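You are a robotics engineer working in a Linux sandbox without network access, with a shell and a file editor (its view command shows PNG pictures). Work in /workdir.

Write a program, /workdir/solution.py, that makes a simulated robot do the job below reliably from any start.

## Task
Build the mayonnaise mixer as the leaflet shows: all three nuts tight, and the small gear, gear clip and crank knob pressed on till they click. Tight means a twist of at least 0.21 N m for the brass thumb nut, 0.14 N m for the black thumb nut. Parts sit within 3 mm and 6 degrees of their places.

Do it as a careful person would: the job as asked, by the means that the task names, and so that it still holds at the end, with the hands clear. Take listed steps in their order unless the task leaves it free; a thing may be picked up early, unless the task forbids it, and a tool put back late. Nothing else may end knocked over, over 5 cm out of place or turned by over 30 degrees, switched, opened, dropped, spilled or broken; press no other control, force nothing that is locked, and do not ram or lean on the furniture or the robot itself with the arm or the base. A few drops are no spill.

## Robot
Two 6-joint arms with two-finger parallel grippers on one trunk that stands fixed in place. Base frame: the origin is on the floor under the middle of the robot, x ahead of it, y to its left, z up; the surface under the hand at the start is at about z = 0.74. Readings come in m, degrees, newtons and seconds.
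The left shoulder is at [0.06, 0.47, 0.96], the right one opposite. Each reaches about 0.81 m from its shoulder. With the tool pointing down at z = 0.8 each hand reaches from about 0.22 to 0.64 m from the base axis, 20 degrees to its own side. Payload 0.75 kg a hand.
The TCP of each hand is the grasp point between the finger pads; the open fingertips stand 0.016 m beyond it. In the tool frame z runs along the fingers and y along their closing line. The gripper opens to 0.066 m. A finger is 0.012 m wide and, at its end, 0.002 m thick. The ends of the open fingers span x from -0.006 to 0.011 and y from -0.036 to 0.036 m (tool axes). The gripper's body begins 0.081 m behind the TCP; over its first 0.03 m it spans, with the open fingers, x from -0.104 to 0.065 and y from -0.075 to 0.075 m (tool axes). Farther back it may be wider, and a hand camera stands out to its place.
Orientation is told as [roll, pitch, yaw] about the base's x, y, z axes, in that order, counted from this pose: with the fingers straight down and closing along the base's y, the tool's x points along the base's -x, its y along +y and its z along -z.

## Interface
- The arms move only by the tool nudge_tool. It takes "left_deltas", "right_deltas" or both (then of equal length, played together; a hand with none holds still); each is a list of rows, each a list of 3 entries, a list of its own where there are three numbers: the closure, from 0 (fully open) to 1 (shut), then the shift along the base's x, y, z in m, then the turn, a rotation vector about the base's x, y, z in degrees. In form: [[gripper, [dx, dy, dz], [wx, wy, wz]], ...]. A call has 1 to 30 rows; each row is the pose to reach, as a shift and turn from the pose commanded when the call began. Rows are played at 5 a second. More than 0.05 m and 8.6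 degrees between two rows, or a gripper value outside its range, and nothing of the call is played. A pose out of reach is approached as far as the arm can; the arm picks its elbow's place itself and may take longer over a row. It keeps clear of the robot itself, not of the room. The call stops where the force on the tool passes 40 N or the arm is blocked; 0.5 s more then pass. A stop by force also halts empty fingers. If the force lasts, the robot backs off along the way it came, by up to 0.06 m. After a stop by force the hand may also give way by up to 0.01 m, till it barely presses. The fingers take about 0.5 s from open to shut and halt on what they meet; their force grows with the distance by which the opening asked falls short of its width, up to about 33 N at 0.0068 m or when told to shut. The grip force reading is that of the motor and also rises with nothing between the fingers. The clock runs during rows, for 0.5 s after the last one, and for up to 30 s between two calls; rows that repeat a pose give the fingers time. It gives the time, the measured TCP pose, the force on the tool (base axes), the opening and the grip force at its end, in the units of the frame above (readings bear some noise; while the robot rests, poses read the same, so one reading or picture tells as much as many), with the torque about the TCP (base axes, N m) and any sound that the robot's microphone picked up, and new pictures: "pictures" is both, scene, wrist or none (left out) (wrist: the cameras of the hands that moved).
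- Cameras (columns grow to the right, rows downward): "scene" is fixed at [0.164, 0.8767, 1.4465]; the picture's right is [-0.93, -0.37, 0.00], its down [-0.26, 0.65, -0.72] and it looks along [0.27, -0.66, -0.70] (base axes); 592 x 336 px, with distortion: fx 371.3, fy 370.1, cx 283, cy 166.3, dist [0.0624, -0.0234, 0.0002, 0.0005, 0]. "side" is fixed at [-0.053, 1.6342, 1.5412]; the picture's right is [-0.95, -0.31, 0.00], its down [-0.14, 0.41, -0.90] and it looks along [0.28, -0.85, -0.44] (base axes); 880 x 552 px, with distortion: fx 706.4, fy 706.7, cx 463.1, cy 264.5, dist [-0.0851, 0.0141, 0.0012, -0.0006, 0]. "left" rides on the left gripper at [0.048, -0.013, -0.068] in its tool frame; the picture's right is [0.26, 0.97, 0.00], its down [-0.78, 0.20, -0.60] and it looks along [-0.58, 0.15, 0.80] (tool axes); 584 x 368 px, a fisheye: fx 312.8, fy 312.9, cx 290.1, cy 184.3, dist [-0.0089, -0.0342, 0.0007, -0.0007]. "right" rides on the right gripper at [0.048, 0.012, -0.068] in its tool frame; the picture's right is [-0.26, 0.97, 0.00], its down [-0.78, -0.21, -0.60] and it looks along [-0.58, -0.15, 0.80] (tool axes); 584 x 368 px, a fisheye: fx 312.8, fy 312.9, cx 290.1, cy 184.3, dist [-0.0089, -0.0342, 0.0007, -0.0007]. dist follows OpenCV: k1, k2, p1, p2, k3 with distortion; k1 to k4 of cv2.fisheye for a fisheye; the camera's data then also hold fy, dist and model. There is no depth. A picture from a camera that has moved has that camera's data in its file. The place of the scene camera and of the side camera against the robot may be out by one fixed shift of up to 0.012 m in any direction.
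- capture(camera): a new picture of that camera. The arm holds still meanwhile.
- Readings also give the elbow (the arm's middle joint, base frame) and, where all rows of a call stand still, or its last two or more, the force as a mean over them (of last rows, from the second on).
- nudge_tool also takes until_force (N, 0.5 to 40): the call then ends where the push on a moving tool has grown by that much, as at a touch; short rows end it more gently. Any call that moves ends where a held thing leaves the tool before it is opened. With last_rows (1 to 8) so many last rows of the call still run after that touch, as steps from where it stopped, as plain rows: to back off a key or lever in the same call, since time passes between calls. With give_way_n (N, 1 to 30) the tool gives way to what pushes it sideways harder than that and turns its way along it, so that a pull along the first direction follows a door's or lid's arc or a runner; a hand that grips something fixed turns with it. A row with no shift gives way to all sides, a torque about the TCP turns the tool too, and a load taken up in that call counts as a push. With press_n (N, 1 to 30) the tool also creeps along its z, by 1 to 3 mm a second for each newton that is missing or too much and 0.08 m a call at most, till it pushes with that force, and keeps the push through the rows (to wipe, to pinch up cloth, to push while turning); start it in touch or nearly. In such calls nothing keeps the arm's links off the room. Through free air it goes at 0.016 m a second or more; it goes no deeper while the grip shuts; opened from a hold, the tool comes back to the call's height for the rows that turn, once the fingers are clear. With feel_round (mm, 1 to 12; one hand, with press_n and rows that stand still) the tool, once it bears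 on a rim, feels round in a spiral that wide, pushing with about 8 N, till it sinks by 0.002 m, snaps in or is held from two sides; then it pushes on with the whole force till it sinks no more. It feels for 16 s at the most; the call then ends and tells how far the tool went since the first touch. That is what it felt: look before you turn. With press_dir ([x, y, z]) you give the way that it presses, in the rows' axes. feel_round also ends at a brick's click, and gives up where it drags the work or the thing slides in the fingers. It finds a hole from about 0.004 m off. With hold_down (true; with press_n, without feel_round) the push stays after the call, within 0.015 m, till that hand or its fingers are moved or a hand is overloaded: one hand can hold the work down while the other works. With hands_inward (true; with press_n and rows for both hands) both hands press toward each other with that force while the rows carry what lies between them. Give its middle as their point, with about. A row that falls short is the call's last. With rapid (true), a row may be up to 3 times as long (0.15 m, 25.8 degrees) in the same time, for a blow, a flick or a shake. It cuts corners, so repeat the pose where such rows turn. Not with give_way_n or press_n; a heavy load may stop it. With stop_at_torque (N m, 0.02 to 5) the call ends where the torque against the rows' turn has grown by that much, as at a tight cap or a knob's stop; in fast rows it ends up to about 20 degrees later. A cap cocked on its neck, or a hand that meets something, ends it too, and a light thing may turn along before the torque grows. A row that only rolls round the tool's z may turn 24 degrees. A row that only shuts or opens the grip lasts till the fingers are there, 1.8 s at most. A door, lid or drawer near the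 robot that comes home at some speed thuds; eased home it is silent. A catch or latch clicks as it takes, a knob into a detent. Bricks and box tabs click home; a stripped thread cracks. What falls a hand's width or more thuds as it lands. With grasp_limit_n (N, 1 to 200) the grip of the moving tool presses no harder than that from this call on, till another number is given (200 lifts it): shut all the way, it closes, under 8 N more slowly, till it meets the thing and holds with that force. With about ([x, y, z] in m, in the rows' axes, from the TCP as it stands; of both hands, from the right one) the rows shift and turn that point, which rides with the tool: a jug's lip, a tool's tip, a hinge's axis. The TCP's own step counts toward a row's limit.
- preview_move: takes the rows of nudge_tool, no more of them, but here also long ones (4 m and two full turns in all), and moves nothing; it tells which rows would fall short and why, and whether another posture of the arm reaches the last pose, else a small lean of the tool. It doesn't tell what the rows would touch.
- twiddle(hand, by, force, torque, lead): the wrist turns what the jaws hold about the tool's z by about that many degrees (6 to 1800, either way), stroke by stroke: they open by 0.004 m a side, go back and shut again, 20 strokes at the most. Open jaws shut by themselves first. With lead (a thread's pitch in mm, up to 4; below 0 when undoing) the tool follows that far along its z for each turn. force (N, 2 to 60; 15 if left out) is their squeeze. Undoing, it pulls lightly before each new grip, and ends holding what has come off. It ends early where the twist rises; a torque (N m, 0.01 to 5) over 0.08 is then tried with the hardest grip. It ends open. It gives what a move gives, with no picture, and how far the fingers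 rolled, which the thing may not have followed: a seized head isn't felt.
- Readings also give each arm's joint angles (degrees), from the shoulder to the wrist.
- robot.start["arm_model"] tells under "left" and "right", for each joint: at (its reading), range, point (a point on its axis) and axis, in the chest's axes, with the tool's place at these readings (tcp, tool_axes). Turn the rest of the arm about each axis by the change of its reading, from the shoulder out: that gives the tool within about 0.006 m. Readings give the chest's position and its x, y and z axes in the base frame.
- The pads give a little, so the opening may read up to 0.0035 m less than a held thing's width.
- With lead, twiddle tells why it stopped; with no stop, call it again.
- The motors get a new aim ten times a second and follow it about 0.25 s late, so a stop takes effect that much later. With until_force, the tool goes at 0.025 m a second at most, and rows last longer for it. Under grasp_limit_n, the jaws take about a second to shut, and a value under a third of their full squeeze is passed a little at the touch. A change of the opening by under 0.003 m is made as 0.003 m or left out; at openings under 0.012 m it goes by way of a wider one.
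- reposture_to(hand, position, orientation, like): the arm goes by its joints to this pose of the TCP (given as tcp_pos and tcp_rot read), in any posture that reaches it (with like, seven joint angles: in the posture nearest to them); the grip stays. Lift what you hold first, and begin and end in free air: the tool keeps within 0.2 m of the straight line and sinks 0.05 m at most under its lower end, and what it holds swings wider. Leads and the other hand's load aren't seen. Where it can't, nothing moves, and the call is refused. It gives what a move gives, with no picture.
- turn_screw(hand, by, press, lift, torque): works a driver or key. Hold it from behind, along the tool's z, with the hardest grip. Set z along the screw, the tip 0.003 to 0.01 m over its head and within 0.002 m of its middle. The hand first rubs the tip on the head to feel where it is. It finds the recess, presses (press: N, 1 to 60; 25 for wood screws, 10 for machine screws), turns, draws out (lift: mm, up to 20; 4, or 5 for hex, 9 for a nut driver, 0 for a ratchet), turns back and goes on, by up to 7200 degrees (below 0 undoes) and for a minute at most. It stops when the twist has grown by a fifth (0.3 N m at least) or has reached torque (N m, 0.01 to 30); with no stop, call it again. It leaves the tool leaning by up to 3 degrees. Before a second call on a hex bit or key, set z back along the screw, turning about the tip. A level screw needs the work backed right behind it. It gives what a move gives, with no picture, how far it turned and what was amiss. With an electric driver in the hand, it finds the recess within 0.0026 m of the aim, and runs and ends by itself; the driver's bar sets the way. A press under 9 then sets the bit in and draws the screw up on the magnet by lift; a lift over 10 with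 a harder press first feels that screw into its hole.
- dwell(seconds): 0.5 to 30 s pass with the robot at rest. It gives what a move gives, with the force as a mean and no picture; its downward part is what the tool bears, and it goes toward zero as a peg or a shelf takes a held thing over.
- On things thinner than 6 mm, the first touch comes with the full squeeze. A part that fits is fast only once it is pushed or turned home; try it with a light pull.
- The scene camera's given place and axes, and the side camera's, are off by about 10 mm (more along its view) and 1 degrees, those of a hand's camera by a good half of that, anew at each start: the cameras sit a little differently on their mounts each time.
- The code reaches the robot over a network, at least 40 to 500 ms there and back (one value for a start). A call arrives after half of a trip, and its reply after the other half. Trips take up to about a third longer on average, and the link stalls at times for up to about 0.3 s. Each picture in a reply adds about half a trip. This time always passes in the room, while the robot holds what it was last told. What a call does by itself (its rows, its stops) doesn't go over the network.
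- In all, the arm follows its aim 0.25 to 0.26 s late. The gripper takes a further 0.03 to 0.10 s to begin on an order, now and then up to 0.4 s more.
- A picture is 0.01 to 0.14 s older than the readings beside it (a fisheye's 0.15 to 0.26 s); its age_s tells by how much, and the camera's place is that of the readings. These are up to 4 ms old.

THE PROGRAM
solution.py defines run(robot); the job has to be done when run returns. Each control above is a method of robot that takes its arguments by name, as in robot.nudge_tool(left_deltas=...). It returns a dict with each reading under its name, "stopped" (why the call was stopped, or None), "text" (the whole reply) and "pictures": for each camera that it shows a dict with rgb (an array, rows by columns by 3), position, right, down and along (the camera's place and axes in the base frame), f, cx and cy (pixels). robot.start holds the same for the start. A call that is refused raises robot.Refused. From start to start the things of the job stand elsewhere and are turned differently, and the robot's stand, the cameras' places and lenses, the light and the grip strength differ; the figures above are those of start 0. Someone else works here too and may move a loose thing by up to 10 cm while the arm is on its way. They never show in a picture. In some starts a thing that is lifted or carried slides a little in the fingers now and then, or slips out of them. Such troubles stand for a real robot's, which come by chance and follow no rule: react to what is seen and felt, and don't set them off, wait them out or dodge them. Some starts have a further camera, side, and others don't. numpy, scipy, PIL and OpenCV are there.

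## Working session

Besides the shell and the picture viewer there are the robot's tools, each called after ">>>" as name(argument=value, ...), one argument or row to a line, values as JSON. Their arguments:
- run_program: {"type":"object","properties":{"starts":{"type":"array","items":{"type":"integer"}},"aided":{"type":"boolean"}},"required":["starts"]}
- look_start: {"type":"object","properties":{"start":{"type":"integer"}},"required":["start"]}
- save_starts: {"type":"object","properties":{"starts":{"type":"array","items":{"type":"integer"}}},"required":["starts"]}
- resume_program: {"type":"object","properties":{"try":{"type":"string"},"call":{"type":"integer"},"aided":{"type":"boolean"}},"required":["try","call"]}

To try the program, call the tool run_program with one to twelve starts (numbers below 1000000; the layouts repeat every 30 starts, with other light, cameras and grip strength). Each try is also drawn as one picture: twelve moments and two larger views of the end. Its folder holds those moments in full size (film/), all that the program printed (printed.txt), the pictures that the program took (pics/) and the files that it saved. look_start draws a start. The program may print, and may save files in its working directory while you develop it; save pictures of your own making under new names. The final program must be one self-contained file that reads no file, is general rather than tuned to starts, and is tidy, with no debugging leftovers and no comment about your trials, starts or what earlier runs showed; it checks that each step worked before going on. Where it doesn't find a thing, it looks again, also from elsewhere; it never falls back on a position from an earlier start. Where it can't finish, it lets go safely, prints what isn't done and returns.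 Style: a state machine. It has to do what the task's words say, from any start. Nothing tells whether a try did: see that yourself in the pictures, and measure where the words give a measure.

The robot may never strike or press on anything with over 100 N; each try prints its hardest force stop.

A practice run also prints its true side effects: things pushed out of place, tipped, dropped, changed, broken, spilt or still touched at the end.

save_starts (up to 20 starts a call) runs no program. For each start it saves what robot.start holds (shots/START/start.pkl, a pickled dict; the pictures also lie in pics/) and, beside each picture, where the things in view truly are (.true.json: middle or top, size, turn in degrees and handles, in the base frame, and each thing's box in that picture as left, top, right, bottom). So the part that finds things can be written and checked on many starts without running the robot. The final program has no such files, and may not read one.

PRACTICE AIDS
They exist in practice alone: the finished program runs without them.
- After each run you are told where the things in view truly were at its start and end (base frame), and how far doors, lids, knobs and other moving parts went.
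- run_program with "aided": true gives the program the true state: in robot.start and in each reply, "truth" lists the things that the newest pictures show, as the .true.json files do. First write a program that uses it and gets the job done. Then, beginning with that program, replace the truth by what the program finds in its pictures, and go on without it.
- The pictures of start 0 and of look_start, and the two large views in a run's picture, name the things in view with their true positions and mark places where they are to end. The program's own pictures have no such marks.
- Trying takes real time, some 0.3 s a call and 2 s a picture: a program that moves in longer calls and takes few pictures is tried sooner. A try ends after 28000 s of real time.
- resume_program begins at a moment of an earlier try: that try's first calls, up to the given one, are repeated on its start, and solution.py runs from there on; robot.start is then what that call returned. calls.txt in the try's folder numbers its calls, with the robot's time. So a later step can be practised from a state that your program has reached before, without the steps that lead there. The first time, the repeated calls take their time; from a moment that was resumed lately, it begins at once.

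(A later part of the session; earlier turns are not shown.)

```bash
cd /workdir && cat src/50_planning* src/60_calibration*
```

```text
# ----------------------------------------------------------------------------
# Planning: clearance, ways through free air, and places to look from.
# ----------------------------------------------------------------------------
GAZE = unit([0, -0.24, 1])    # where a thing is best seen in a hand camera: just beyond the fingertips
STANDOFF = 42.0    # how far behind its grip the tool takes a last look
LIFT = 32.0    # how far a part is lifted off its ground


class Trouble(Exception):
    """A step can't be done the way it was tried."""


def distances(points, obstacles, far):
    """How far each point is from the (shape, pose) obstacles, up to a limit."""
    free = np.full(len(points), float(far))
    x, y, z = points.T.copy()
    for shape, T in obstacles if len(points) else ():
        skin = apply(T, shape.skin)
        low, high = skin.min(0) - far, skin.max(0) + far
        near = np.flatnonzero((z < high[2]) & (y > low[1]) & (y < high[1]) & (x > low[0]) & (x < high[0]))
        if len(near):
            free[near] = np.minimum(free[near], shape.distance(apply(inv(T), points[near])))
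    return free


def clearance(poses, points, obstacles, far=60.0):
    """For each pose of the points: how far they stay from the obstacles, beyond the room that they need."""
    free = distances(apply(poses, points[:, :3]).reshape(-1, 3), obstacles, far)
    return (free.reshape(len(poses), len(points)) - points[:, 3]).min(1)


def moving_points(hand):
    points = gripper_points(max(hand.opening, FULL_OPENING * (1 - hand.closure)))
    if hand.load:
        points = np.vstack([points, np.pad(apply(hand.load[1], hand.load[0].skin), ((0, 0), (0, 1)))])
    return points


def travel(hand, q, obstacles, room=20.0, **options):
    """Goes to a posture through free air, in an arch as high as it has to be."""
    points, begin = moving_points(hand), hand.joints
    best = None
    for rise in (0, 6, 12, 20, 30, 42):
        up = np.array([0, -rise, 0, 0, 0, 0])
        corners = [begin + 0.04 * (q - begin) + up, q + 0.04 * (begin - q) + up, q] if rise else [q]
        fine = np.concatenate([np.linspace(a, b, 2 + int(np.abs(b - a).max() / 2.5)) for a, b in zip([begin] + corners, corners)])
        poses = hand.tool_at(fine)
        free = clearance(poses, points, obstacles)
        need = np.minimum.reduce([np.full(len(fine), room)] + [
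            free[end] - 2 + 0.25 * np.linalg.norm(poses[:, :3, 3] - poses[end, :3, 3], axis=1) for end in (0, -1)])
        spare = (free - need).min()
        if best is None or spare > best[0]:
            best = spare, corners
        if spare > 0:
            break
    reply = hand.swing_through(best[1], **options)
    if reply['stopped'] or hand.fell_short:
        raise Trouble(f'the {hand.name} arm did not get through ({reply["stopped"] or "out of reach"})')
    return reply


def lookouts(hand, point, distance, obstacles, room=15.0):
    """The postures from which the hand's camera sees the point: joints, and the direction from point to camera."""
    way, lean, roll = grid(np.arange(0, 360, 30), np.arange(5, 66, 10), np.arange(0, 360, 20))
    frames = pose(point) @ spin(2, way) @ spin(1, lean) @ shift(z=distance)
    tools = frames @ spin(2, roll) @ swing(GAZE, -Z) @ inv(hand.mount)
    q = hand.joints_for(tools)
    ok = hand.margin(q) > 3
    ok[ok] = clearance(tools[ok], moving_points(hand), obstacles) > room
    return q[ok], frames[ok, :3, 2]


def effort(hand, q, begin=None):
    """About the seconds that it takes to get to each posture."""
    return np.linalg.norm((q - (hand.joints if begin is None else begin)) * (1.3, 1.3, 1, 0.8, 0.8, 0.8), axis=-1) / 37


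def look_from(hand, q, obstacles):
    travel(hand, q, obstacles, rest=2, pictures='wrist')
    return hand.view()


def access(hand, tools, opening, rise, obstacles, care=1.0):
    """For each tool pose, what it costs to come and go there: with open fingers along the tool, and from above.
    A stretched arm moves less exactly, which counts as much as the care."""
    stations = np.stack([tools @ shift(z=-back) for back in (0, 10, 24, STANDOFF)] + [shift(z=rise) @ tools], 1)
    q = hand.joints_for(stations)
    spare = hand.margin(q).min(1)
    cost = np.where((spare > 0) & (np.ptp(q, axis=1).max(1) < 50), 3 / (2 + np.abs(spare)), np.inf)
    points, free = gripper_points(opening), np.full(len(tools), np.inf)
    for k in range(4):
        ok = np.isfinite(cost)
        free[ok] = np.minimum(free[ok], clearance(stations[ok, k], points, obstacles, 14.0) - 0.5 * k)
        cost[free < 0.3] = np.inf
    stretch = (np.maximum(70 - q[:, 0, 2], 0) / 26) ** 2
    return cost + 3 / (0.7 + np.clip(free, 0, 4)) + (q[:, 0, 3] / 150) ** 2 + (q[:, 0, 5] / 300) ** 2 + care * stretch


def grip_costs(hand, grips, poses, rise, obstacles, care=1.0):
    """The cost of access for each grip (rows) with the part at each pose (columns)."""
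    tools = poses @ np.array([grip.pose for grip in grips])[:, None]
    openings = np.array([grip.opening for grip in grips])
    costs = np.zeros(tools.shape[:2])
    for opening in set(openings):
        rows = openings == opening
        costs[rows] = access(hand, tools[rows].reshape(-1, 4, 4), opening, rise, obstacles, care).reshape(-1, len(poses))
    return costs


@dataclass
class Hold:
    """A hand's grip on a part, and the pose of the part that suits it best out of several."""
    cost: float
    hand: Hand
    grip: Grip
    pose: np.ndarray


def holds(hands, part, poses, rise, obstacles, care=1.0, extra=0.0):
    """A hold for each hand and grip."""
    return [Hold(grip.cost / 2 + row.min(), hand, grip, poses[row.argmin()]) for hand in hands
            for grip, row in zip(part.grips, grip_costs(hand, part.grips, poses, rise, obstacles, care) + extra)]


def choice_of(options):
    """The best holds, no two of them with the same hand and lean."""
    kept = {}
    for hold in sorted(options, key=lambda hold: hold.cost):
        if np.isfinite(hold.cost):
            kept.setdefault((hold.hand, hold.grip.lean), hold)
    return list(kept.values())[:14]


def resting_poses(part, tilt, things):
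    """Poses at that tilt on free spots of the tray. Those of one row differ only by a turn about the part's axis."""
    spots = np.column_stack(grid(np.arange(-155, 120, 12), np.arange(-380, 381, 12), [8]))
    reach = np.linalg.norm(apply(spin(1, tilt), part.shape.skin - part.middle)[:, :2], axis=1).max()
    spots = spots[(distances(spots, things, reach + 20) > reach + 12) & (off_tray(spots) < -reach - 3)] * (1, 1, 0)
    lying = spin(1, tilt) @ pose(-part.middle)
    lying = shift(z=-apply(lying, part.shape.skin)[:, 2].min()) @ lying
    ways, twins = (np.arange(0, 360, 30), (0, 180)) if tilt else ([0], np.arange(0, 360, 15))
    return (pose(spots[::1 + len(spots) // 36])[:, None] @ spin(2, ways) @ lying).reshape(-1, 1, 4, 4) @ spin(2, twins)


def plan_stopover(part, takes, gives, things, obstacles):
    """Where to put the part down so that it can be taken anew for one of the holds that give it to its place:
    the cost in all, the hold that takes it now, and its pose there."""
    def costs_at(poses, hold):
        costs = grip_costs(hold.hand, [hold.grip], poses.reshape(-1, 4, 4), LIFT, obstacles, 0.5)
        return hold.cost + hold.grip.cost / 2 + costs.reshape(poses.shape[:2])
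    best, takes = (np.inf, None, None), choice_of(takes)
    for poses in (resting_poses(part, tilt, things) for tilt in part.rests):
        if len(poses) and takes:
            onward = np.min([costs_at(poses, hold).min(1) for hold in choice_of(gives)] + [np.full(len(poses), 30)], 0)
            costs = np.array([costs_at(poses, hold) for hold in takes]) + onward[:, None]
            k, row, twin = np.unravel_index(costs.argmin(), costs.shape)
            best = min(best, (costs.min(), takes[k], poses[row, twin]), key=lambda plan: plan[0])
    return best


# ----------------------------------------------------------------------------
# Finding the mixer, and measuring the arms against it.
# ----------------------------------------------------------------------------
TABLE_HEIGHT = 740.0
SIGHTING_NOISE = np.diag(np.square([0.3, 0.3, 0.3, 0.06, 0.06, 0.06]))


def teal_middle(view, height):
    """The middle of the largest teal patch, taken to lie at that height."""
    r, g, b = np.moveaxis(view.smooth, 2, 0)
    teal = (g > 1.35 * r + 8) & (b > 1.25 * r + 6) & (b < 1.25 * g) & (g < 1.45 * b)
    count, labels, stats, _ = cv2.connectedComponentsWithStats(cv2.morphologyEx(teal.astype(np.uint8), cv2.MORPH_OPEN, np.ones((3, 3))))
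    if count < 2 or stats[1:, 4].max() < 150:
        return None
    largest = view.at_height(np.argwhere(labels == 1 + stats[1:, 4].argmax())[:, ::-1], height)
    points = view.at_height(np.argwhere(labels > 0)[:, ::-1], height)
    points = points[np.linalg.norm(points - np.median(largest, 0), axis=1) < 190]
    return np.percentile(points, (4, 96), axis=0).mean(0)


def find_mixer(robot):
    """The mixer's origin in the robot's frame, roughly."""
    for camera in ('scene', 'side', 'left', 'right'):
        if camera in robot.start['pictures']:
            view = View(robot.start['pictures'][camera])
            middle = teal_middle(view, TABLE_HEIGHT - TABLE_TOP + BASE_TOP)
            if middle is not None:
                guess = pose(middle - (20, 0, BASE_TOP))
                found = slide_shape(view, FIXTURE, guess, 35)[1]
                return view.at_height(view.project(found[:3, 3]), guess[2, 3])
    raise Trouble('the mixer base is nowhere to be seen')


def measure_fingers(hand, view, wide):
    """The camera's mount as the fingers' edges show it, and the score of the fit."""
    placed, blockers = view.pose, view.blockers
    view.pose, view.blockers = hand.told_mount, []
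    shape, known = blockers[0][0], hand.told_mount @ inv(hand.mount)
    starts = [known] + (list(shift(*grid((-7, 0, 7), (-7, 0, 7)))) if wide else [])
    fit = max((fit_shape([view], shape, np.eye(4), [5, 5, 5, 0.5, 0.5, 0.5], 14 if wide else 5, start=T) for T in starts),
              key=lambda f: f.score)
    view.pose, view.blockers = placed, blockers
    return fit.score, twist(inv(fit.pose) @ hand.told_mount, hand.told_mount)


def sight_mixer(hand, view, shape, others=(), wide=False):
    """Fits the fixed shape to the picture and tells the hand where its camera was. False if it isn't seen."""
    eye, tool = view.pose[:3, 3], hand.tool
    doubt = [30, 30, 30, 8, 8, 8] if wide else [3, 3, 3, 1, 1, 1]
    fit = fit_shape([view], shape, np.eye(4), doubt, 10 if wide else 4, others, pivot=eye)
    if wide and fit.score < 0.55:
        matches = [slide_shape(view, shape, turn(roll * tool[:3, 2] + pitch * tool[:3, 1], tool[:3, 3]), 75)
                   for roll, pitch in zip(*grid(range(-12, 13, 3), (-4, 0, 4)))]
        fits = [fit_shape([view], shape, T, doubt, 10, pivot=eye) for _, T in sorted(matches, key=lambda m: -m[0])[:4]]
        fit = max(fits + [fit], key=lambda f: f.score)
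    note('sight', fit.score, fit.count, twist(inv(fit.pose) @ view.pose, view.pose))
    if fit.score < 0.4 or fit.count < 80:
        return False
    hand.sightings.append((hand.reading, inv(fit.pose) @ view.pose, 4 * fit.spread + SIGHTING_NOISE))
    hand.learn()
    view.pose = inv(fit.pose) @ view.pose
    return True


def calibrate(hand, obstacles):
    """Looks at the base from postures that tell most about the arm's errors."""
    hand.sightings = []
    q = np.vstack([lookouts(hand, (10, 30 * SIDE[hand.name], 40), distance, obstacles, 38)[0] for distance in (230, 300, 380)])
    q = q[clearance(shift(z=-35) @ hand.tool_at(q), moving_points(hand), obstacles) > 34]
    q = q[::1 + len(q) // 400]
    slopes = np.array([np.column_stack([np.eye(6, 3), jacobian(a, hand.mount[:3, 3]), np.kron(np.eye(2), hand.tool_at(a)[:3, :3])]) for a in q])
    news = np.swapaxes(slopes, 1, 2) @ np.linalg.inv(2 * SIGHTING_NOISE) @ slopes
    known, fingers = np.diag(hand.doubt ** -2.0), []
    for _ in range(18):
        gain = np.linalg.slogdet(known + news)[1]
        choice = np.argmax(gain - 0.45 * effort(hand, q))
        view = look_from(hand, q[choice], obstacles)
        fingers.append(measure_fingers(hand, view, wide=sum(score > 0.7 for score, _ in fingers) < 2))
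        best = max(score for score, _ in fingers)
        if best > 0.55:
            hand.expected[9:] = np.median([error for score, error in fingers if score > best - 0.15], 0)
            hand.doubt[9:] = (0.4, 0.4, 0.4, 0.3, 0.3, 0.3)
            hand.learn()
        view = hand.view()
        if sight_mixer(hand, view, FIXTURE, wide=True):
            known = known + news[choice]
        note(hand.name, 'calibration', len(hand.sightings), fingers[-1][0], hand.errors)
        q, news = np.delete(q, choice, 0), np.delete(news, choice, 0)
        if len(hand.sightings) >= 10:
            return
    raise Trouble(f'the {hand.name} camera did not find the base often enough')


def park(hand, obstacles):
    travel(hand, np.array([-15.0 * SIDE[hand.name], -35, 105, 0, 95, 0]), obstacles)
```

```bash
cd /workdir && cat src/65_finding* src/70_handling*
```

```text
# ----------------------------------------------------------------------------
# Finding the parts: their colours tell where to try, and their edges how they lie.
# ----------------------------------------------------------------------------
CLOTH_TINT, TRAY_TINT = (0.42, -0.68), (0.22, -0.13)
DARK_PARTS = ('needle', 'clip', 'black nut')


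def off_tray(at):
    return np.maximum(np.abs(at[..., 0] + 20) - 150, np.abs(at[..., 1]) - 400)


def ground_at(at):
    return np.where(off_tray(at) > 0, TABLE_TOP, 0.0)


def grounds(part, at):
    """The heights of the surfaces that the part may rest on about there. The deck has blocks under it."""
    return {float(ground_at(at + 25 * way)) for way in (X, Y, -X, -Y)} | ({BLOCK_TOP} if part.name == 'deck' else set())


def above_ground(part, T):
    """How far the part is above what is under it."""
    skin = apply(T, part.shape.skin)
    height = (skin[:, 2] - np.where(off_tray(skin) > -3, TABLE_TOP, 0.0)).min()
    return min(height, height - BLOCK_TOP * (part.name == 'deck'), key=abs)


def rested(part, T):
    """The pose set right where it is all but upright, or all but on its ground."""
    if angle(T[:3, 2], Z) < 4:
        T = swing(T[:3, 2], Z, apply(T, part.middle)) @ T
    height = above_ground(part, T)
    return shift(z=-height) @ T if -5 < height < 2 else T


def tint_of(colours, cast):
    logs = np.log(colours + 6.0)
    return logs[..., ::2] - logs[..., 1:2] - cast


def likeness(tints, tint):
    """From 0 to 1. A colour may be paler or deeper than told, but its hue has to fit. Grey may be bluish."""
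    off, depth = tints - tint, norm(tint)
    if tint == GREY:
        off = off - 0.7 * np.minimum(off @ unit(TRAY_TINT), 0)[..., None] * unit(TRAY_TINT)
    along = off @ unit(tint)
    return np.exp(-0.5 * ((along / (0.055 + 0.3 * depth)) ** 2 + ((off ** 2).sum(-1) - along ** 2) / (0.055 + 0.07 * depth) ** 2))


def in_sight(view, points, others=()):
    ok = view.inside(view.project(points))
    ok[ok] = ~hidden_in(view, points[ok], others)
    return ok


def stands_out(colours, white):
    """From 0 to 1: how much darker the colours are than the white round them."""
    return 1 - np.exp(-(np.maximum(np.log((white[..., 1] + 6) / (colours[..., 1] + 6)), 0) / 0.55) ** 2)


def colour_cast(views):
    """The tint that the white table has in these pictures."""
    spots = np.column_stack(grid(np.arange(-200, 160, 10), np.arange(-560, 560, 10), [TABLE_TOP]))
    spots = spots[off_tray(spots) > 15]
    colours = np.concatenate([view.sample(view.project(spots)[None])[0][in_sight(view, spots)] for view in views])
    return np.median(tint_of(colours, 0), 0)


class Chart:
    """What several pictures show at each spot just over the tray and the table."""
    STEP = 2.5

    def __init__(self, views, low, high):
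        self.views = views
        self.spots = np.stack(np.meshgrid(*(np.arange(a, b, self.STEP) for a, b in zip(low, high)), [0.0], indexing='ij'), -1)[:, :, 0]
        self.spots[..., 2] = ground_at(self.spots) + 9
        self.layers = []
        for view in views:
            way = view.pose[:3, 3] - self.spots
            weight = (250 * way[..., 2] / (way ** 2).sum(-1)) ** 4
            seen = np.linalg.norm(way[..., :2], axis=-1) < 1.1 * way[..., 2]
            seen[seen] = in_sight(view, self.spots[seen], upright(BASE))
            small = view.reduced(0.5)
            around = cv2.morphologyEx(small.smooth, cv2.MORPH_CLOSE, cv2.getStructuringElement(cv2.MORPH_ELLIPSE, (17, 17)))
            here, around = (small.sample(small.project(self.spots), image)[seen] for image in (small.smooth, around))
            on_tray = off_tray(self.spots - way * self.spots[..., 2:] / way[..., 2:])[seen] < -3
            self.layers.append((seen, weight[seen], tint_of(here, view.cast), np.maximum(stands_out(here, around), on_tray)))

    def share(self, tint):
        """For each spot, the share of the pictures that have that tint there. The bare table doesn't count as grey."""
        total, weights = np.zeros(self.spots.shape[:2]), np.full(self.spots.shape[:2], 0.03)
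        for seen, weight, tints, not_table in self.layers:
            total[seen] += weight * likeness(tints, tint) * (not_table if tint == GREY else 1)
            weights[seen] += weight
        return total / weights

    def free(self, others, margin=4):
        """The spots that none of the (shape, pose) pairs covers."""
        spots = self.spots.reshape(-1, 3)
        return np.all([distances(spots + up * Z, others, margin + 1) > margin for up in (-5, 7)], 0).reshape(self.spots.shape[:2])

    def blobs(self, part, count, others):
        """The spots that look most like the part's top. Shadows are grey too, so a grey spot has to stand out
        on all sides."""
        inner, outer = (np.linalg.norm((points - part.middle)[:, :2], axis=1) for points in (part.core, part.shape.skin))
        inner, outer = inner.min() - 3, outer.max()
        steps = np.arange(-int(outer / self.STEP) - 5, int(outer / self.STEP) + 6) * self.STEP
        offsets = np.stack(np.meshgrid(steps, steps), -1)
        out = np.abs(np.linalg.norm(offsets, axis=-1) - (inner + outer) / 2) - (outer - inner) / 2
        sectors = [(out > 4) & (out < 12) & (np.abs(wrap(heading(offsets) - way)) < 25) for way in range(0, 360, 30)]
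        share = self.share(part.tint or GREY) * self.free(others)
        on, *beside = (cv2.filter2D(share, -1, area / area.sum()) for area in [out < 0] + sectors)
        heat = on - 0.8 * (np.max(beside, 0) if part.tint == GREY else np.mean(beside, 0))
        peaks = (heat == cv2.dilate(heat, np.ones((len(steps) * 2 // 3,) * 2))) & (heat > max(0.01, 0.15 * heat.max()))
        return self.spots[peaks][np.argsort(-heat[peaks])[:count]]

    def cloth(self, others):
        """The heap of cloth as a list of (shape, pose) pairs, empty if there is none."""
        cloth = (self.share(CLOTH_TINT) > 0.3) & self.free(others, 12)
        count, labels, stats, _ = cv2.connectedComponentsWithStats(cv2.morphologyEx(cloth.astype(np.uint8), cv2.MORPH_CLOSE, np.ones((5, 5))))
        if count < 2 or stats[1:, 4].max() * self.STEP ** 2 < 5000:
            return []
        spots = self.spots[labels == 1 + stats[1:, 4].argmax()]
        rim = spots[(spots @ spin(2, np.arange(0, 360, 20))[:, :3, 0].T).argmax(0)] - spots.mean(0)
        return upright(Shape().hull(spots.mean(0) + np.vstack([0.95 * rim - 9 * Z, 0.85 * rim + 15 * Z, 0.5 * rim + 55 * Z])))


def attitudes(part, tilts, period):
    """The turns that the part may rest in, so close together that its outline moves by a few millimetres."""
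    phases = np.arange(0, period, min(period / 3, 5)) if period else [0]
    return [spin(2, way) @ spin(1, tilt) @ spin(2, phase - way) for tilt in tilts for phase in phases
            for way in np.linspace(0, 360, max(1, int(np.sin(np.radians(tilt)) * part.size * 0.6)), endpoint=False)]


def best_views(views, at, size, others, count=2):
    """The pictures that show most of what is round a spot, and from nearest."""
    points = at + size * np.column_stack(grid(*[(-0.5, 0, 0.5)] * 2, (0, 0.3)))
    worth = [in_sight(view, points, others).mean() ** 2 / norm(view.pose[:3, 3] - at) ** 2 for view in views]
    return [views[k] for k in np.argsort(worth)[::-1][:count]]


def rough_poses(views, part, at, radius, turns, others):
    """For each turn of a part that rests near a spot: how well its outline matches at best, and its pose then."""
    grain = 3.0 if part.size > 200 else 0.85
    coarse = [view.reduced(min(1.0, norm(view.pose[:3, 3] - at) / view.focal[0] / grain)) for view in views]
    others = in_the_way(views, part.shape, pose(at), others)
    steps = np.linspace(-radius, radius, 2 * int(radius / grain / 1.2) + 1)
    spots = np.column_stack([*grid(at[0] + steps, at[1] + steps), np.zeros(len(steps) ** 2)])
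    level = np.mean([apply(R, part.shape.edges[:, :3])[:, 2].mean() - apply(R, part.shape.skin)[:, 2].min() for R in turns[::5]])
    matches = []
    for ground in grounds(part, at):
        spots[:, 2] = ground + level
        slides = [view.project(spots) - view.project(spots[len(spots) // 2]) for view in coarse]
        reaches = [int(np.abs(slide).max()) + 1 for slide in slides]
        cells = [tuple(np.round(slide + reach).astype(int).T[::-1]) for slide, reach in zip(slides, reaches)]
        for R in turns:
            lying = R @ pose(-part.middle)
            lying = shift(z=-level - apply(lying, part.shape.skin)[:, 2].min()) @ lying
            total, weight = np.zeros(len(spots)), 0.1
            for view, reach, cell in zip(coarse, reaches, cells):
                match, share = match_map(view, part.shape, pose(spots[len(spots) // 2]) @ lying, reach, others)
                total, weight = total + share * match[cell], weight + share
            matches.append((total.max() / weight, pose(spots[total.argmax()]) @ lying))
    return matches


def refit(views, part, guess, others, off=2.0, tilt=3.0, reach=6.0):
    doubt = [off, off, off, tilt, tilt, tilt if part.period else 0.1]
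    return fit_shape(views, part.shape, guess, doubt, reach, others, pivot=part.middle)


def colour_fits(views, part, T, others):
    """How much of the part at that pose has the part's colour. On the white table a dark part has to stand out."""
    points, middle, fits = apply(T, part.core), apply(T, part.middle), []
    for view in views:
        colours, around = (view.sample(view.project(p)[None])[0] for p in (points, middle + 22 * spin(2, np.arange(0, 360, 20))[:, :3, 0]))
        like = likeness(tint_of(colours, view.cast), part.tint)
        if part.name in DARK_PARTS and off_tray(middle) > 5:
            like *= stands_out(colours, np.percentile(around, 70, axis=0))
        fits += list(like[in_sight(view, points, others)])
    return float(np.mean(fits)) if fits else 0.0


def turned_to_pin(views, gear, T, others):
    """The large gear's fit, turned by whole teeth so that its pin is where the pictures show it: not red, and round."""
    poses, around = T @ spin(2, np.arange(0, 360, 11.25)), list(others) + [(Shape().tube(11.8, 10, 22), T)]
    pins = apply(poses, np.column_stack(grid(CRANK_PIN[0] + np.array([-2, 0, 2]), (-2, 0, 2), (14, 17, 20))))
    pale = [(1 - likeness(tint_of(view.sample(view.project(pins)), view.cast), gear.tint)) * in_sight(view, pins, around) for view in views]
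    best = max(poses[np.argsort(np.sum(pale, (0, 2)))[-4:]], key=lambda T: fit_shape(views, PIN, T, [0.4] * 6, 3, around).score)
    return refit(views, gear, best, others)


def best_fit(views, part, matches, others, count=5):
    """Fits the best of the rough poses. Its score is then that of edges and colour together."""
    fits = []
    for _, T in sorted(matches, key=lambda match: -match[0])[:count]:
        near = best_views(views, apply(T, part.middle), 0.6 * part.size, others)
        fit = refit(near, part, T, others, 3.0, 7.0, 14.0 if part.size > 200 else 8.0)
        if part.name == 'large gear':
            fit = turned_to_pin(near, part, fit.pose, others)
        fit.score *= np.exp(-(max(abs(above_ground(part, fit.pose)) - 3, 0) / 10) ** 2)
        if part.tint:
            fit.score *= min(1.0, colour_fits(near, part, fit.pose, others) / 0.4)
        fits.append(fit)
    return max(fits, key=lambda fit: fit.score)


def search_near(views, part, at, radius, others, tilts):
    turns = attitudes(part, tilts, 11.25 if part.name == 'large gear' else part.period)
    return rough_poses(best_views(views, at, 0.6 * part.size, others), part, at, radius, turns, others)


def search_chart(chart, part, count, others, tilts):
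    """The part's likely fits in the chart, best first. The search ends once so many of them are beyond doubt."""
    fits = []
    for at in chart.blobs(part, 8, [pair for pair in others if pair[0] not in STANDS]):
        matches = search_near(chart.views, part, at, min(8 + 0.2 * part.size, 45), others, tilts)
        if part.size > 140:
            matches = search_near(chart.views, part, apply(max(matches, key=lambda match: match[0])[1], part.middle), 10, others, tilts)
        fits = apart(fits + [best_fit(chart.views, part, matches, others)], part)
        if part.tint != GREY and sum(fit.score > 0.45 for fit in fits) >= count:
            break
    return fits


def apart(fits, part):
    """The fits from best to worst, without those that overlap a better one."""
    kept = []
    for fit in sorted(fits, key=lambda fit: -fit.score):
        if not overlaps(part, fit.pose, [(part.shape, other.pose) for other in kept]):
            kept.append(fit)
    return kept


def overlaps(part, T, others):
    return (distances(apply(T, part.core), others, 1.0) < -0.5).mean() > 0.15


def find_leaflet(views):
    """The leaflet's pose, or None if it isn't behind the tray."""
    spots = np.column_stack(grid((195, 245, 295), np.arange(-300, 40, 50), [30]))
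    matches = [match for at in spots for match in rough_poses(best_views(views, at, 100, ()), LEAFLET, at, 28, spin(2, np.arange(-20, 21, 4)), ())]
    fit = best_fit(views, LEAFLET, matches, ())
    note('leaflet', fit.score, fit.pose[:3, 3], heading(fit.pose[:3, 0]))
    return fit.pose if fit.score > 0.3 else None


# ----------------------------------------------------------------------------
# What a hand does with a part.
# ----------------------------------------------------------------------------
def work_fingers(hand, width, **options):
    hand.set_opening(width)
    return hand.nudge([np.zeros(6)], **options)


def go_straight(hand, T, step=12.0, **options):
    reply = hand.straight_to(T, step, **options)
    if reply['stopped'] or hand.fell_short:
        raise Trouble(f'the {hand.name} hand did not get through ({reply["stopped"] or "out of reach"})')
    return reply


def squared(held, grip):
    """The pose of a part in the tool frame once the pads have centred it and set it square."""
    touch = apply(held, grip.touch)
    closing = held[:3, :3] @ grip.pose[:3, 1]
    return shift(y=-touch[1]) @ swing(closing, Y, touch) @ held


def holding(hand, grip):
    return hand.closure == 1 and abs(hand.opening - grip.width + 1.2) < 2.2


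def measure_load(hand, part, grip):
    """Finds where the part is in the fingers; it may have slid or swung between the pads."""
    view, held = hand.view(), hand.load[1]
    view.pose, view.blockers = hand.mount, view.blockers[:1]
    down, touch = -hand.tool[2, :3] * (1, 0, 1), apply(held, grip.touch)

    def fit(slide, swung):
        guess = pose(slide * down) @ turn(swung * Y, touch) @ held
        found = fit_shape([view], part.shape, guess, [1.5, 0.4, 1.5, 1.5, 4, 2], 10, pivot=grip.touch, axes=held[:3, :3].T)
        found.score -= 0.04 * bool(slide or swung)
        return found
    best = max((fit(slide, swung) for slide in (0, 3.5, 7) for swung in (0, -7, 7, -15, 15)), key=lambda found: found.score)
    note('in hand', best.score, best.count, hand.opening, twist(best.pose @ pose(grip.touch), held @ pose(grip.touch)))
    if not holding(hand, grip):
        raise Trouble(f'the {part.name} is not in the fingers')
    if best.score > 0.3:
        hand.load = part.shape, best.pose


def height_over(hand, goal):
    """How far the held part is above its goal."""
    return float((hand.tool @ hand.load[1])[2, 3] - goal[2, 3])


def tool_for(hand, goal, above=0.0):
    return shift(z=above) @ goal @ inv(hand.load[1])


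def bear_down(hand, goal, force, circle=0.0, **options):
    """Pushes the held part straight down from the height where it is. It goes round its goal in a widening
    spiral meanwhile if a radius is given."""
    tip = hand.load[1][:3, 3]
    miss = (goal[:3, 3] - apply(hand.tool, tip)) * (1, 1, 0)
    turns = np.linspace(0, 3, 22) if circle else np.zeros(1)
    spiral = circle * np.sqrt(turns / 3)[:, None] * spin(2, 360 * turns)[:, :3, 0]
    path = hand.joints + hand.wrist_step(tip, miss + np.vstack([[np.zeros(3)] * 2, spiral, [np.zeros(3)]]))
    hand.side[1] = 1
    ramp = np.minimum(np.arange(1, len(path) + 1) / 3, 1)[:, None]
    return hand.follow(path, push=ramp * hand.bearing(force, tip), touching=True, **options)


def slide_on(hand, goal, depth, entered):
    """Lowers the held part onto its peg or into its hole, which begins at that height over the goal. False if it
    doesn't get down to the height at which it has entered."""
    tip = hand.load[1][:3, 3]
    hand.steer(tool_for(hand, goal, depth + 3.5), tip)
    hand.settle(tool_for(hand, goal, depth + 3), tip)
    note('aimed', twist(hand.tool @ hand.load[1], goal))
    hand.steer(tool_for(hand, goal, max(depth - 4.5, -0.5)), tip, 2.0, touching=True)
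    for circle in (0, 2, 3.5, 5):
        note('entering', circle, height_over(hand, goal) - depth, twist(hand.tool @ hand.load[1], goal)[:2])
        if height_over(hand, goal) < entered or hand.reply['stopped']:
            break
        bear_down(hand, goal, 4.5, circle)
    return height_over(hand, goal) < entered


def push_home(hand, goal, within):
    """Takes a part that has entered its place down to its seat. False if it stays further above it than that."""
    tip = hand.load[1][:3, 3]
    if height_over(hand, goal) > 3:
        along = shift(z=-height_over(hand, goal)) @ hand.tool
        hand.steer(blend(along, tool_for(hand, goal), 0.3), tip, 3.0, touching=True)
    for force, circle, near in ((3, 0, 0.8), (6, 1.5, within - 0.8), (9, 2.5, within)):
        note('seating', force, twist(hand.tool @ hand.load[1], goal))
        if height_over(hand, goal) < near:
            break
        bear_down(hand, goal, force, circle)
    return height_over(hand, goal) < within


def press_down(hand, goal, forces, clicks):
    """Bears down harder and harder till more than so many clicks have been heard, or the fingers slide past the goal."""
    for force in forces:
        if hand.clicks > clicks or height_over(hand, goal) < -3 or hand.reply['stopped']:
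            break
        bear_down(hand, goal, force, rest=3)
        note('press', force, twist(hand.tool @ hand.load[1], goal), brief(hand.reply))
    ease(hand)
    return hand.clicks > clicks


def ease(hand):
    """Takes the push off."""
    hand.follow([hand.joints], touching=True)


def back_off(hand):
    """Leaves a place with open fingers along the tool, or with a load straight up, as far as the arm can."""
    hand.straight_to(shift(z=LIFT) @ hand.tool if hand.load else hand.tool @ shift(z=-STANDOFF), 9)


def pressing_tools(top):
    """Tool poses in which the lower corners of the fingertips touch a level top, and each one's corner in the tool frame."""
    way, lean = grid(np.arange(0, 360, 15), np.arange(-60, 61, 10))
    corners = np.column_stack([np.where(lean > 0, -5.0, np.where(lean < 0, 7.0, 1.0)), 0 * way, 0 * way + FINGERTIP])
    return top @ spin(2, way) @ spin(1, 180 - lean) @ pose(-corners), corners


def longest_stroke(hand, centre, G, opening, obstacles):
    """The widest clockwise sweep about the z axis of a pose that the arm can make with the tool at G in it:
    where it begins, and how many degrees it has."""
    ways = -np.arange(0, 360, 5)
    tools = centre @ spin(2, ways) @ G
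    q = hand.joints_for(tools)
    ok = (hand.margin(q) > 2) & (q[:, 2] > 38) & (q[:, 4] > 22)
    ok[ok] = clearance(tools[ok], gripper_points(opening), obstacles, 14.0) > 1.5
    goes_on = np.tile(ok & np.roll(ok, -1) & (np.abs(np.roll(q, -1, 0) - q).max(1) < 16), 2)
    lengths = [np.argmin(goes_on[k:]) for k in range(len(ways))]
    return ways[np.argmax(lengths)], 5 * max(lengths)


def sweep(hand, centre, G, begin, end, sink=0.0, pace=7.8, **options):
    """Turns the tool about the z axis of a pose, from one way to another, while it sinks."""
    shares = np.linspace(0, 1, 2 + int(abs(end - begin) / pace))[1:]
    return hand.follow(hand.joints_for(shift(z=-sink * shares) @ centre @ spin(2, begin + (end - begin) * shares) @ G), **options)
```

```bash
cd /workdir && sed -n 1,270p src/80_assembly*
```

```text
# ----------------------------------------------------------------------------
# The job, as a state machine: each state is a method that gives the next one.
# ----------------------------------------------------------------------------
PITCH, THREAD = 1.25, 7.5    # of the nuts: how far they sink in a turn, and in all
TWISTS = {'brass nut': (26, 0.27), 'black nut': (21, 0.19)}    # the grip in N, and the twist to stop at in N m
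SEARCH_ORDER = (('deck', 'large gear', 'collar', 'middle gear'), ('lemon dripper', 'oil dripper', 'knob', 'brass nut'),
                ('jar',), ('beater',), ('small gear', 'black nut', 'needle', 'clip'))
MOST_SETBACKS = 10    # for one thing


@dataclass(eq=False)
class Thing:
    """One of the kit's parts, and its step in the leaflet."""
    part: Part
    parent: object    # the thing that it sits on; None for the base
    seat: np.ndarray    # its pose on that thing
    depth: float    # how far it slides on or in
    rise: float    # how far over its seat it is clear of everything
    joint: str
    pose: np.ndarray = None    # None while it is in a hand or hasn't been found
    placed: bool = False
    fast: bool = False
    done: bool = False
    turned: float = 0.0
    fell: bool = False
    setbacks: int = 0
    stopovers: int = 0
    missed_at: tuple = ()    # the spots where it was looked for in vain

    @property
    def place(self):
        return self.seat if self.parent is None else self.parent.pose @ self.seat

    @property
    def middle(self):
        return apply(self.pose, self.part.middle)

    @property
    def tilts(self):
        return tuple(sorted({*self.part.tilts, *(self.part.tumbles if self.fell or len(self.missed_at) > 1 else ())}))


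def kit():
    """The things in the order of the leaflet's steps."""
    def thing(name, parent, at, depth, joint='rest', rise=0):
        things.append(Thing(PARTS[name], parent, pose(at), depth, max(depth, rise) + 12, joint))
        return things[-1]
    things = []
    jar = thing('jar', None, (0, 0, BASE_TOP), 5)
    thing('beater', jar, (0, 0, 5), 20.5)
    thing('collar', jar, (0, 0, 68), 7)
    deck = thing('deck', None, (0, 0, POST_TOP), 23)
    for at in POSTS[:2]:
        thing('brass nut', None, (*at, POST_TOP + 10), 11.1, 'screw')
    thing('small gear', deck, (0, 0, 10), 16, 'press')
    thing('middle gear', deck, (33.1, 0, 10), 18)
    thing('clip', deck, (33.1, 0, 20), 8, 'press')
    crank = thing('large gear', deck, (93.8, 0, 10), 32)
    thing('black nut', deck, (93.8, 0, 32), 10, 'screw')
    thing('knob', crank, (*CRANK_PIN, 10), 11.6, 'press')
    cups = [thing(name, deck, (-28, y, -1.3), 11.1) for name, y in (('oil dripper', 24), ('lemon dripper', -24))]
    for cup in cups:
        thing('needle', cup, (0, 0, 10), 14, rise=40)
    return things


class Scene:
    """What is known of the table, and the looking that keeps it known."""

    def __init__(self, robot):
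        origin = find_mixer(robot)
        self.hands = [Hand(robot, name, origin) for name in SIDE]
        self.hand = self.hands[1]
        self.things = kit()
        self.clutter = upright(ROOM_FOR_PARTS, ROOM_FOR_LEAFLET)

    def shapes(self, *but):
        return [(thing.part.shape, thing.pose) for thing in self.things if thing.pose is not None and thing not in but]

    def hiders(self, *but):
        return upright(BASE, *STANDS) + self.shapes(*but)

    def obstacles(self, *but):
        robot = pose(np.mean([hand.errors[:3] - hand.shoulder for hand in self.hands], 0))
        return upright(*SURFACES) + [(ROBOT_PLATE, robot)] + self.clutter + self.hiders(*but)

    def neighbours(self, thing, within):
        """The loose things next to one, the nearest first."""
        gaps = {other: distances(apply(other.pose, other.part.shape.skin), [(thing.part.shape, thing.pose)], within).min()
                for other in self.things if other is not thing and other.pose is not None and not other.placed}
        return sorted((other for other in gaps if gaps[other] < within), key=gaps.get)

    def use(self, hand):
        """Makes room for that hand."""
        if self.hand is not hand:
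            park(self.hand, self.obstacles())
        self.hand = hand

    def look_at(self, at, distance, count=1, steepness=0.85, but=None):
        """Pictures of a spot from several sides, as near to that distance as a hand can get."""
        obstacles, hiders = self.obstacles(), self.hiders(but)
        for further in (0, 45, 105, 180):
            for hand in sorted(self.hands, key=lambda hand: norm(hand.errors[:2] - at[:2]) - 120 * (hand is self.hand)):
                q, sides = lookouts(hand, at, distance + further, obstacles)
                if len(q) < 20:
                    continue
                self.use(hand)
                hidden = np.any([shape.hides(apply(inv(T), at + 200 * sides), apply(inv(T), at)) for shape, T in hiders], 0)
                views, cost = [], 5 * np.abs(sides[:, 2] - steepness) + 4 * hidden
                for _ in range(count):
                    choice = np.argmin(cost + 0.3 * effort(hand, q))
                    views.append(look_from(hand, q[choice], obstacles))
                    cost += 3 * np.maximum(0, 1 - angle(sides, sides[choice]) / 45)
                return views
        return []

    def look_over(self, xs, ys, distance, steepness):
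        """Pictures of the table at a grid of spots, from well above what may lie there."""
        known, self.clutter = self.clutter, self.clutter + upright(ROOM_FOR_PARTS)
        try:
            return [view for k, y in enumerate(ys[::-SIDE[self.hand.name]]) for x in xs[::(-1) ** k]
                    for view in self.look_at(np.array([x, y, 0]), distance, steepness=steepness)]
        finally:
            self.clutter = known

    def find(self, chart, things):
        """Gives each of the things the best fit in the chart that no other thing has a better claim to."""
        for names in SEARCH_ORDER:
            wanted, claims = [thing for thing in things if thing.part.name in names], []
            for part, thing in {thing.part: thing for thing in wanted}.items():
                count = sum(other.part is part for other in wanted) + len(thing.missed_at)
                for fit in search_chart(chart, part, count, self.hiders() + self.clutter, thing.tilts):
                    doubts = sum(norm(apply(fit.pose, part.middle) - at) < 25 for at in thing.missed_at)
                    doubts += distances(apply(fit.pose, part.core), self.clutter, 5).min() < 3
                    claims.append((fit.score * 0.7 ** doubts, part, rested(part, fit.pose)))
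            for score, part, T in sorted(claims, key=lambda claim: -claim[0]):
                thing = next((thing for thing in wanted if thing.part is part and thing.pose is None), None)
                if score > 0.2 and not overlaps(part, T, upright(BASE) + self.shapes()):
                    note('claim', part.name, score, apply(T, part.middle), bool(thing))
                if thing and score > 0.2 and not overlaps(part, T, upright(BASE) + self.shapes()):
                    thing.pose = T

    def spot(self, thing, views, least=0.33):
        """Looks for a loose thing close to where it was last seen. False if it isn't there."""
        part, others = thing.part, self.hiders(thing)
        fit = best_fit(views, part, [(1.0, thing.pose)] + search_near(views, part, thing.middle, 12, others, thing.tilts), others)
        note('spot', part.name, fit.score, fit.count, apply(fit.pose, part.middle) - thing.middle, angle(fit.pose[:3, 2], Z), above_ground(part, fit.pose))
        if fit.score > least:
            thing.pose = rested(part, fit.pose)
        return fit.score > least

    def follow_tray(self, views):
        """Allows for a slip of the tray on the table, which the base shows."""
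        fit = fit_shape(views, BASE, np.eye(4), [4, 4, 0.7, 0.2, 0.2, 1.5], 8, self.shapes())
        note('tray', fit.score, fit.count, twist(fit.pose, np.eye(4)))
        if fit.score > 0.45 and fit.count > 150:
            back = inv(shift(*fit.pose[:2, 3]) @ spin(2, heading(fit.pose[:3, 0])))
            for view in views:
                view.pose = back @ view.pose
            for hand in self.hands if np.linalg.norm(apply(back, BASE.skin) - BASE.skin, axis=1).max() > 1.2 else ():
                hand.errors[:4] = *apply(back, hand.errors[:3]), hand.errors[3] + heading(back[:3, 0])


class Assembly:
    def __init__(self, robot):
        self.robot = robot
        self.scene = Scene(robot)
        self.step = self.scene.things[0]    # the thing whose turn it is
        self.thing = self.grip = self.taken = self.goal = None    # the thing in work, and how it is taken and put
        self.stopover = False
        self.clicks = 0

    @property
    def hand(self):
        return self.scene.hand

    def run(self, state):
        while state:
            note('STATE', state.__name__, self.step.part.name)
            checkpoint((self, state.__name__), state.__name__)
            try:
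                state = state()
            except (Trouble, self.robot.Refused) as trouble:
                print(f'Setback: {trouble}.')
                note('SETBACK', trouble)
                self.step.setbacks += 1
                over = self.step.setbacks - MOST_SETBACKS
                state = self.recover if over < 0 else self.give_up if over < 3 else None

    # Getting to know the arms and the table

    def get_ready(self):
        for hand in self.scene.hands:
            self.scene.use(hand)
            calibrate(hand, self.scene.obstacles())
        return self.survey

    def survey(self):
        scene = self.scene
        views = scene.look_over((-100, 110), np.linspace(-480, 540, 9), 260, 1.0)
        for hand in scene.hands:
            hand.cast[:] = colour_cast([view for view in views if view.hand is hand])
        chart, leaflet = Chart(views, (-205, -580), (300, 720)), find_leaflet(views)
        scene.clutter = upright(ROOM_FOR_LEAFLET) if leaflet is None else [(LEAFLET.shape, leaflet)]
        scene.find(chart, [thing for thing in scene.things if thing.part.name in SEARCH_ORDER[0]])
        scene.clutter += chart.cloth(scene.hiders())
        scene.find(chart, [thing for thing in scene.things if thing.pose is None])
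        for first, second in zip(scene.things, scene.things[1:]):
            if first.part is second.part and second.pose is not None and first.middle[1] < second.middle[1]:
                first.pose, second.pose = second.pose, first.pose
        return self.choose_part

    # Finding the next part

    def choose_part(self):
        waiting = [thing for thing in self.scene.things if not thing.done]
        if not waiting:
            return self.finish
        self.step = self.thing = waiting[0]
        return self.check_part if self.thing.placed else self.search_part if self.thing.pose is None else self.look_at_part

    def look_at_part(self):
        scene, thing = self.scene, self.thing
        misses = len(thing.missed_at)
        views = scene.look_at(thing.middle, 125 + 0.43 * thing.part.size, 2, (0.85, 0.95, 0.75)[misses % 3], thing)
        if not views or not scene.spot(thing, views, max(0.33 - 0.02 * misses, 0.26)):
            thing.missed_at += (thing.middle,)
            thing.pose = None
            raise Trouble(f'the {thing.part.name} is not where it was')
        for other in scene.neighbours(thing, 45):
            if other.part.size < 200:
                scene.spot(other, views)
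        return self.plan_move

    def search_part(self):
        """Looks round the spot where the part was, and every other time over the whole table."""
        scene, thing = self.scene, self.thing
        if thing.missed_at and thing.setbacks % 3:
            x, y, _ = thing.missed_at[-1]
            views = scene.look_over((x - 55, x + 55), (y - 60, y + 60), 230, 1.0)
            chart = Chart(views, (max(x - 170, -215), y - 170), (x + 170, y + 170))
        else:
            views = scene.look_over((-125, 0, 140), np.linspace(-520, 580, 9), 250, (0.95, 0.85)[thing.setbacks % 2])
            chart = Chart(views, (-215, -680), (340, 760))
        scene.find(chart, [thing])
        if thing.pose is None:
            raise Trouble(f'the {thing.part.name} is not to be seen')
        return self.look_at_part

    # Moving it

    def goals_of(self, thing):
        """The poses that the thing may have in its place, and what speaks against each. The crank's pin is to
        point ahead as in the leaflet, unless that is too far for the hands."""
        if thing.part.name != 'large gear':
            return thing.place @ thing.part.spins, 0.0
        ways = np.arange(0, 360, 30)
        goals = thing.place @ spin(2, ways)
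        far = np.min([np.linalg.norm(apply(goals, (*CRANK_PIN, 0))[:, :2] - hand.errors[:2], axis=1) for hand in self.scene.hands], 0)
        return goals, 2.0 * (ways > 0) + np.maximum(far - 690, 0) / 12

    def plan_move(self):
        """Takes the part straight to its place if one hand can do that well, else by way of the tray."""
        scene, thing, part = self.scene, self.thing, self.thing.part
        goals, extra = self.goals_of(thing)
        takes = holds(scene.hands, part, thing.pose @ part.spins, LIFT, scene.obstacles(), 0.5)
        gives = holds(scene.hands, part, goals, thing.rise, scene.obstacles(thing) + [(part.shape, goals[0])], 1.0, extra)
        take, give = min(zip(takes, gives), key=lambda pair: pair[0].cost + pair[1].cost)
        direct, self.goal, self.stopover = take.cost + give.cost, give.pose, False
        least = min(hold.cost for hold in takes) + min(hold.cost for hold in gives)
```

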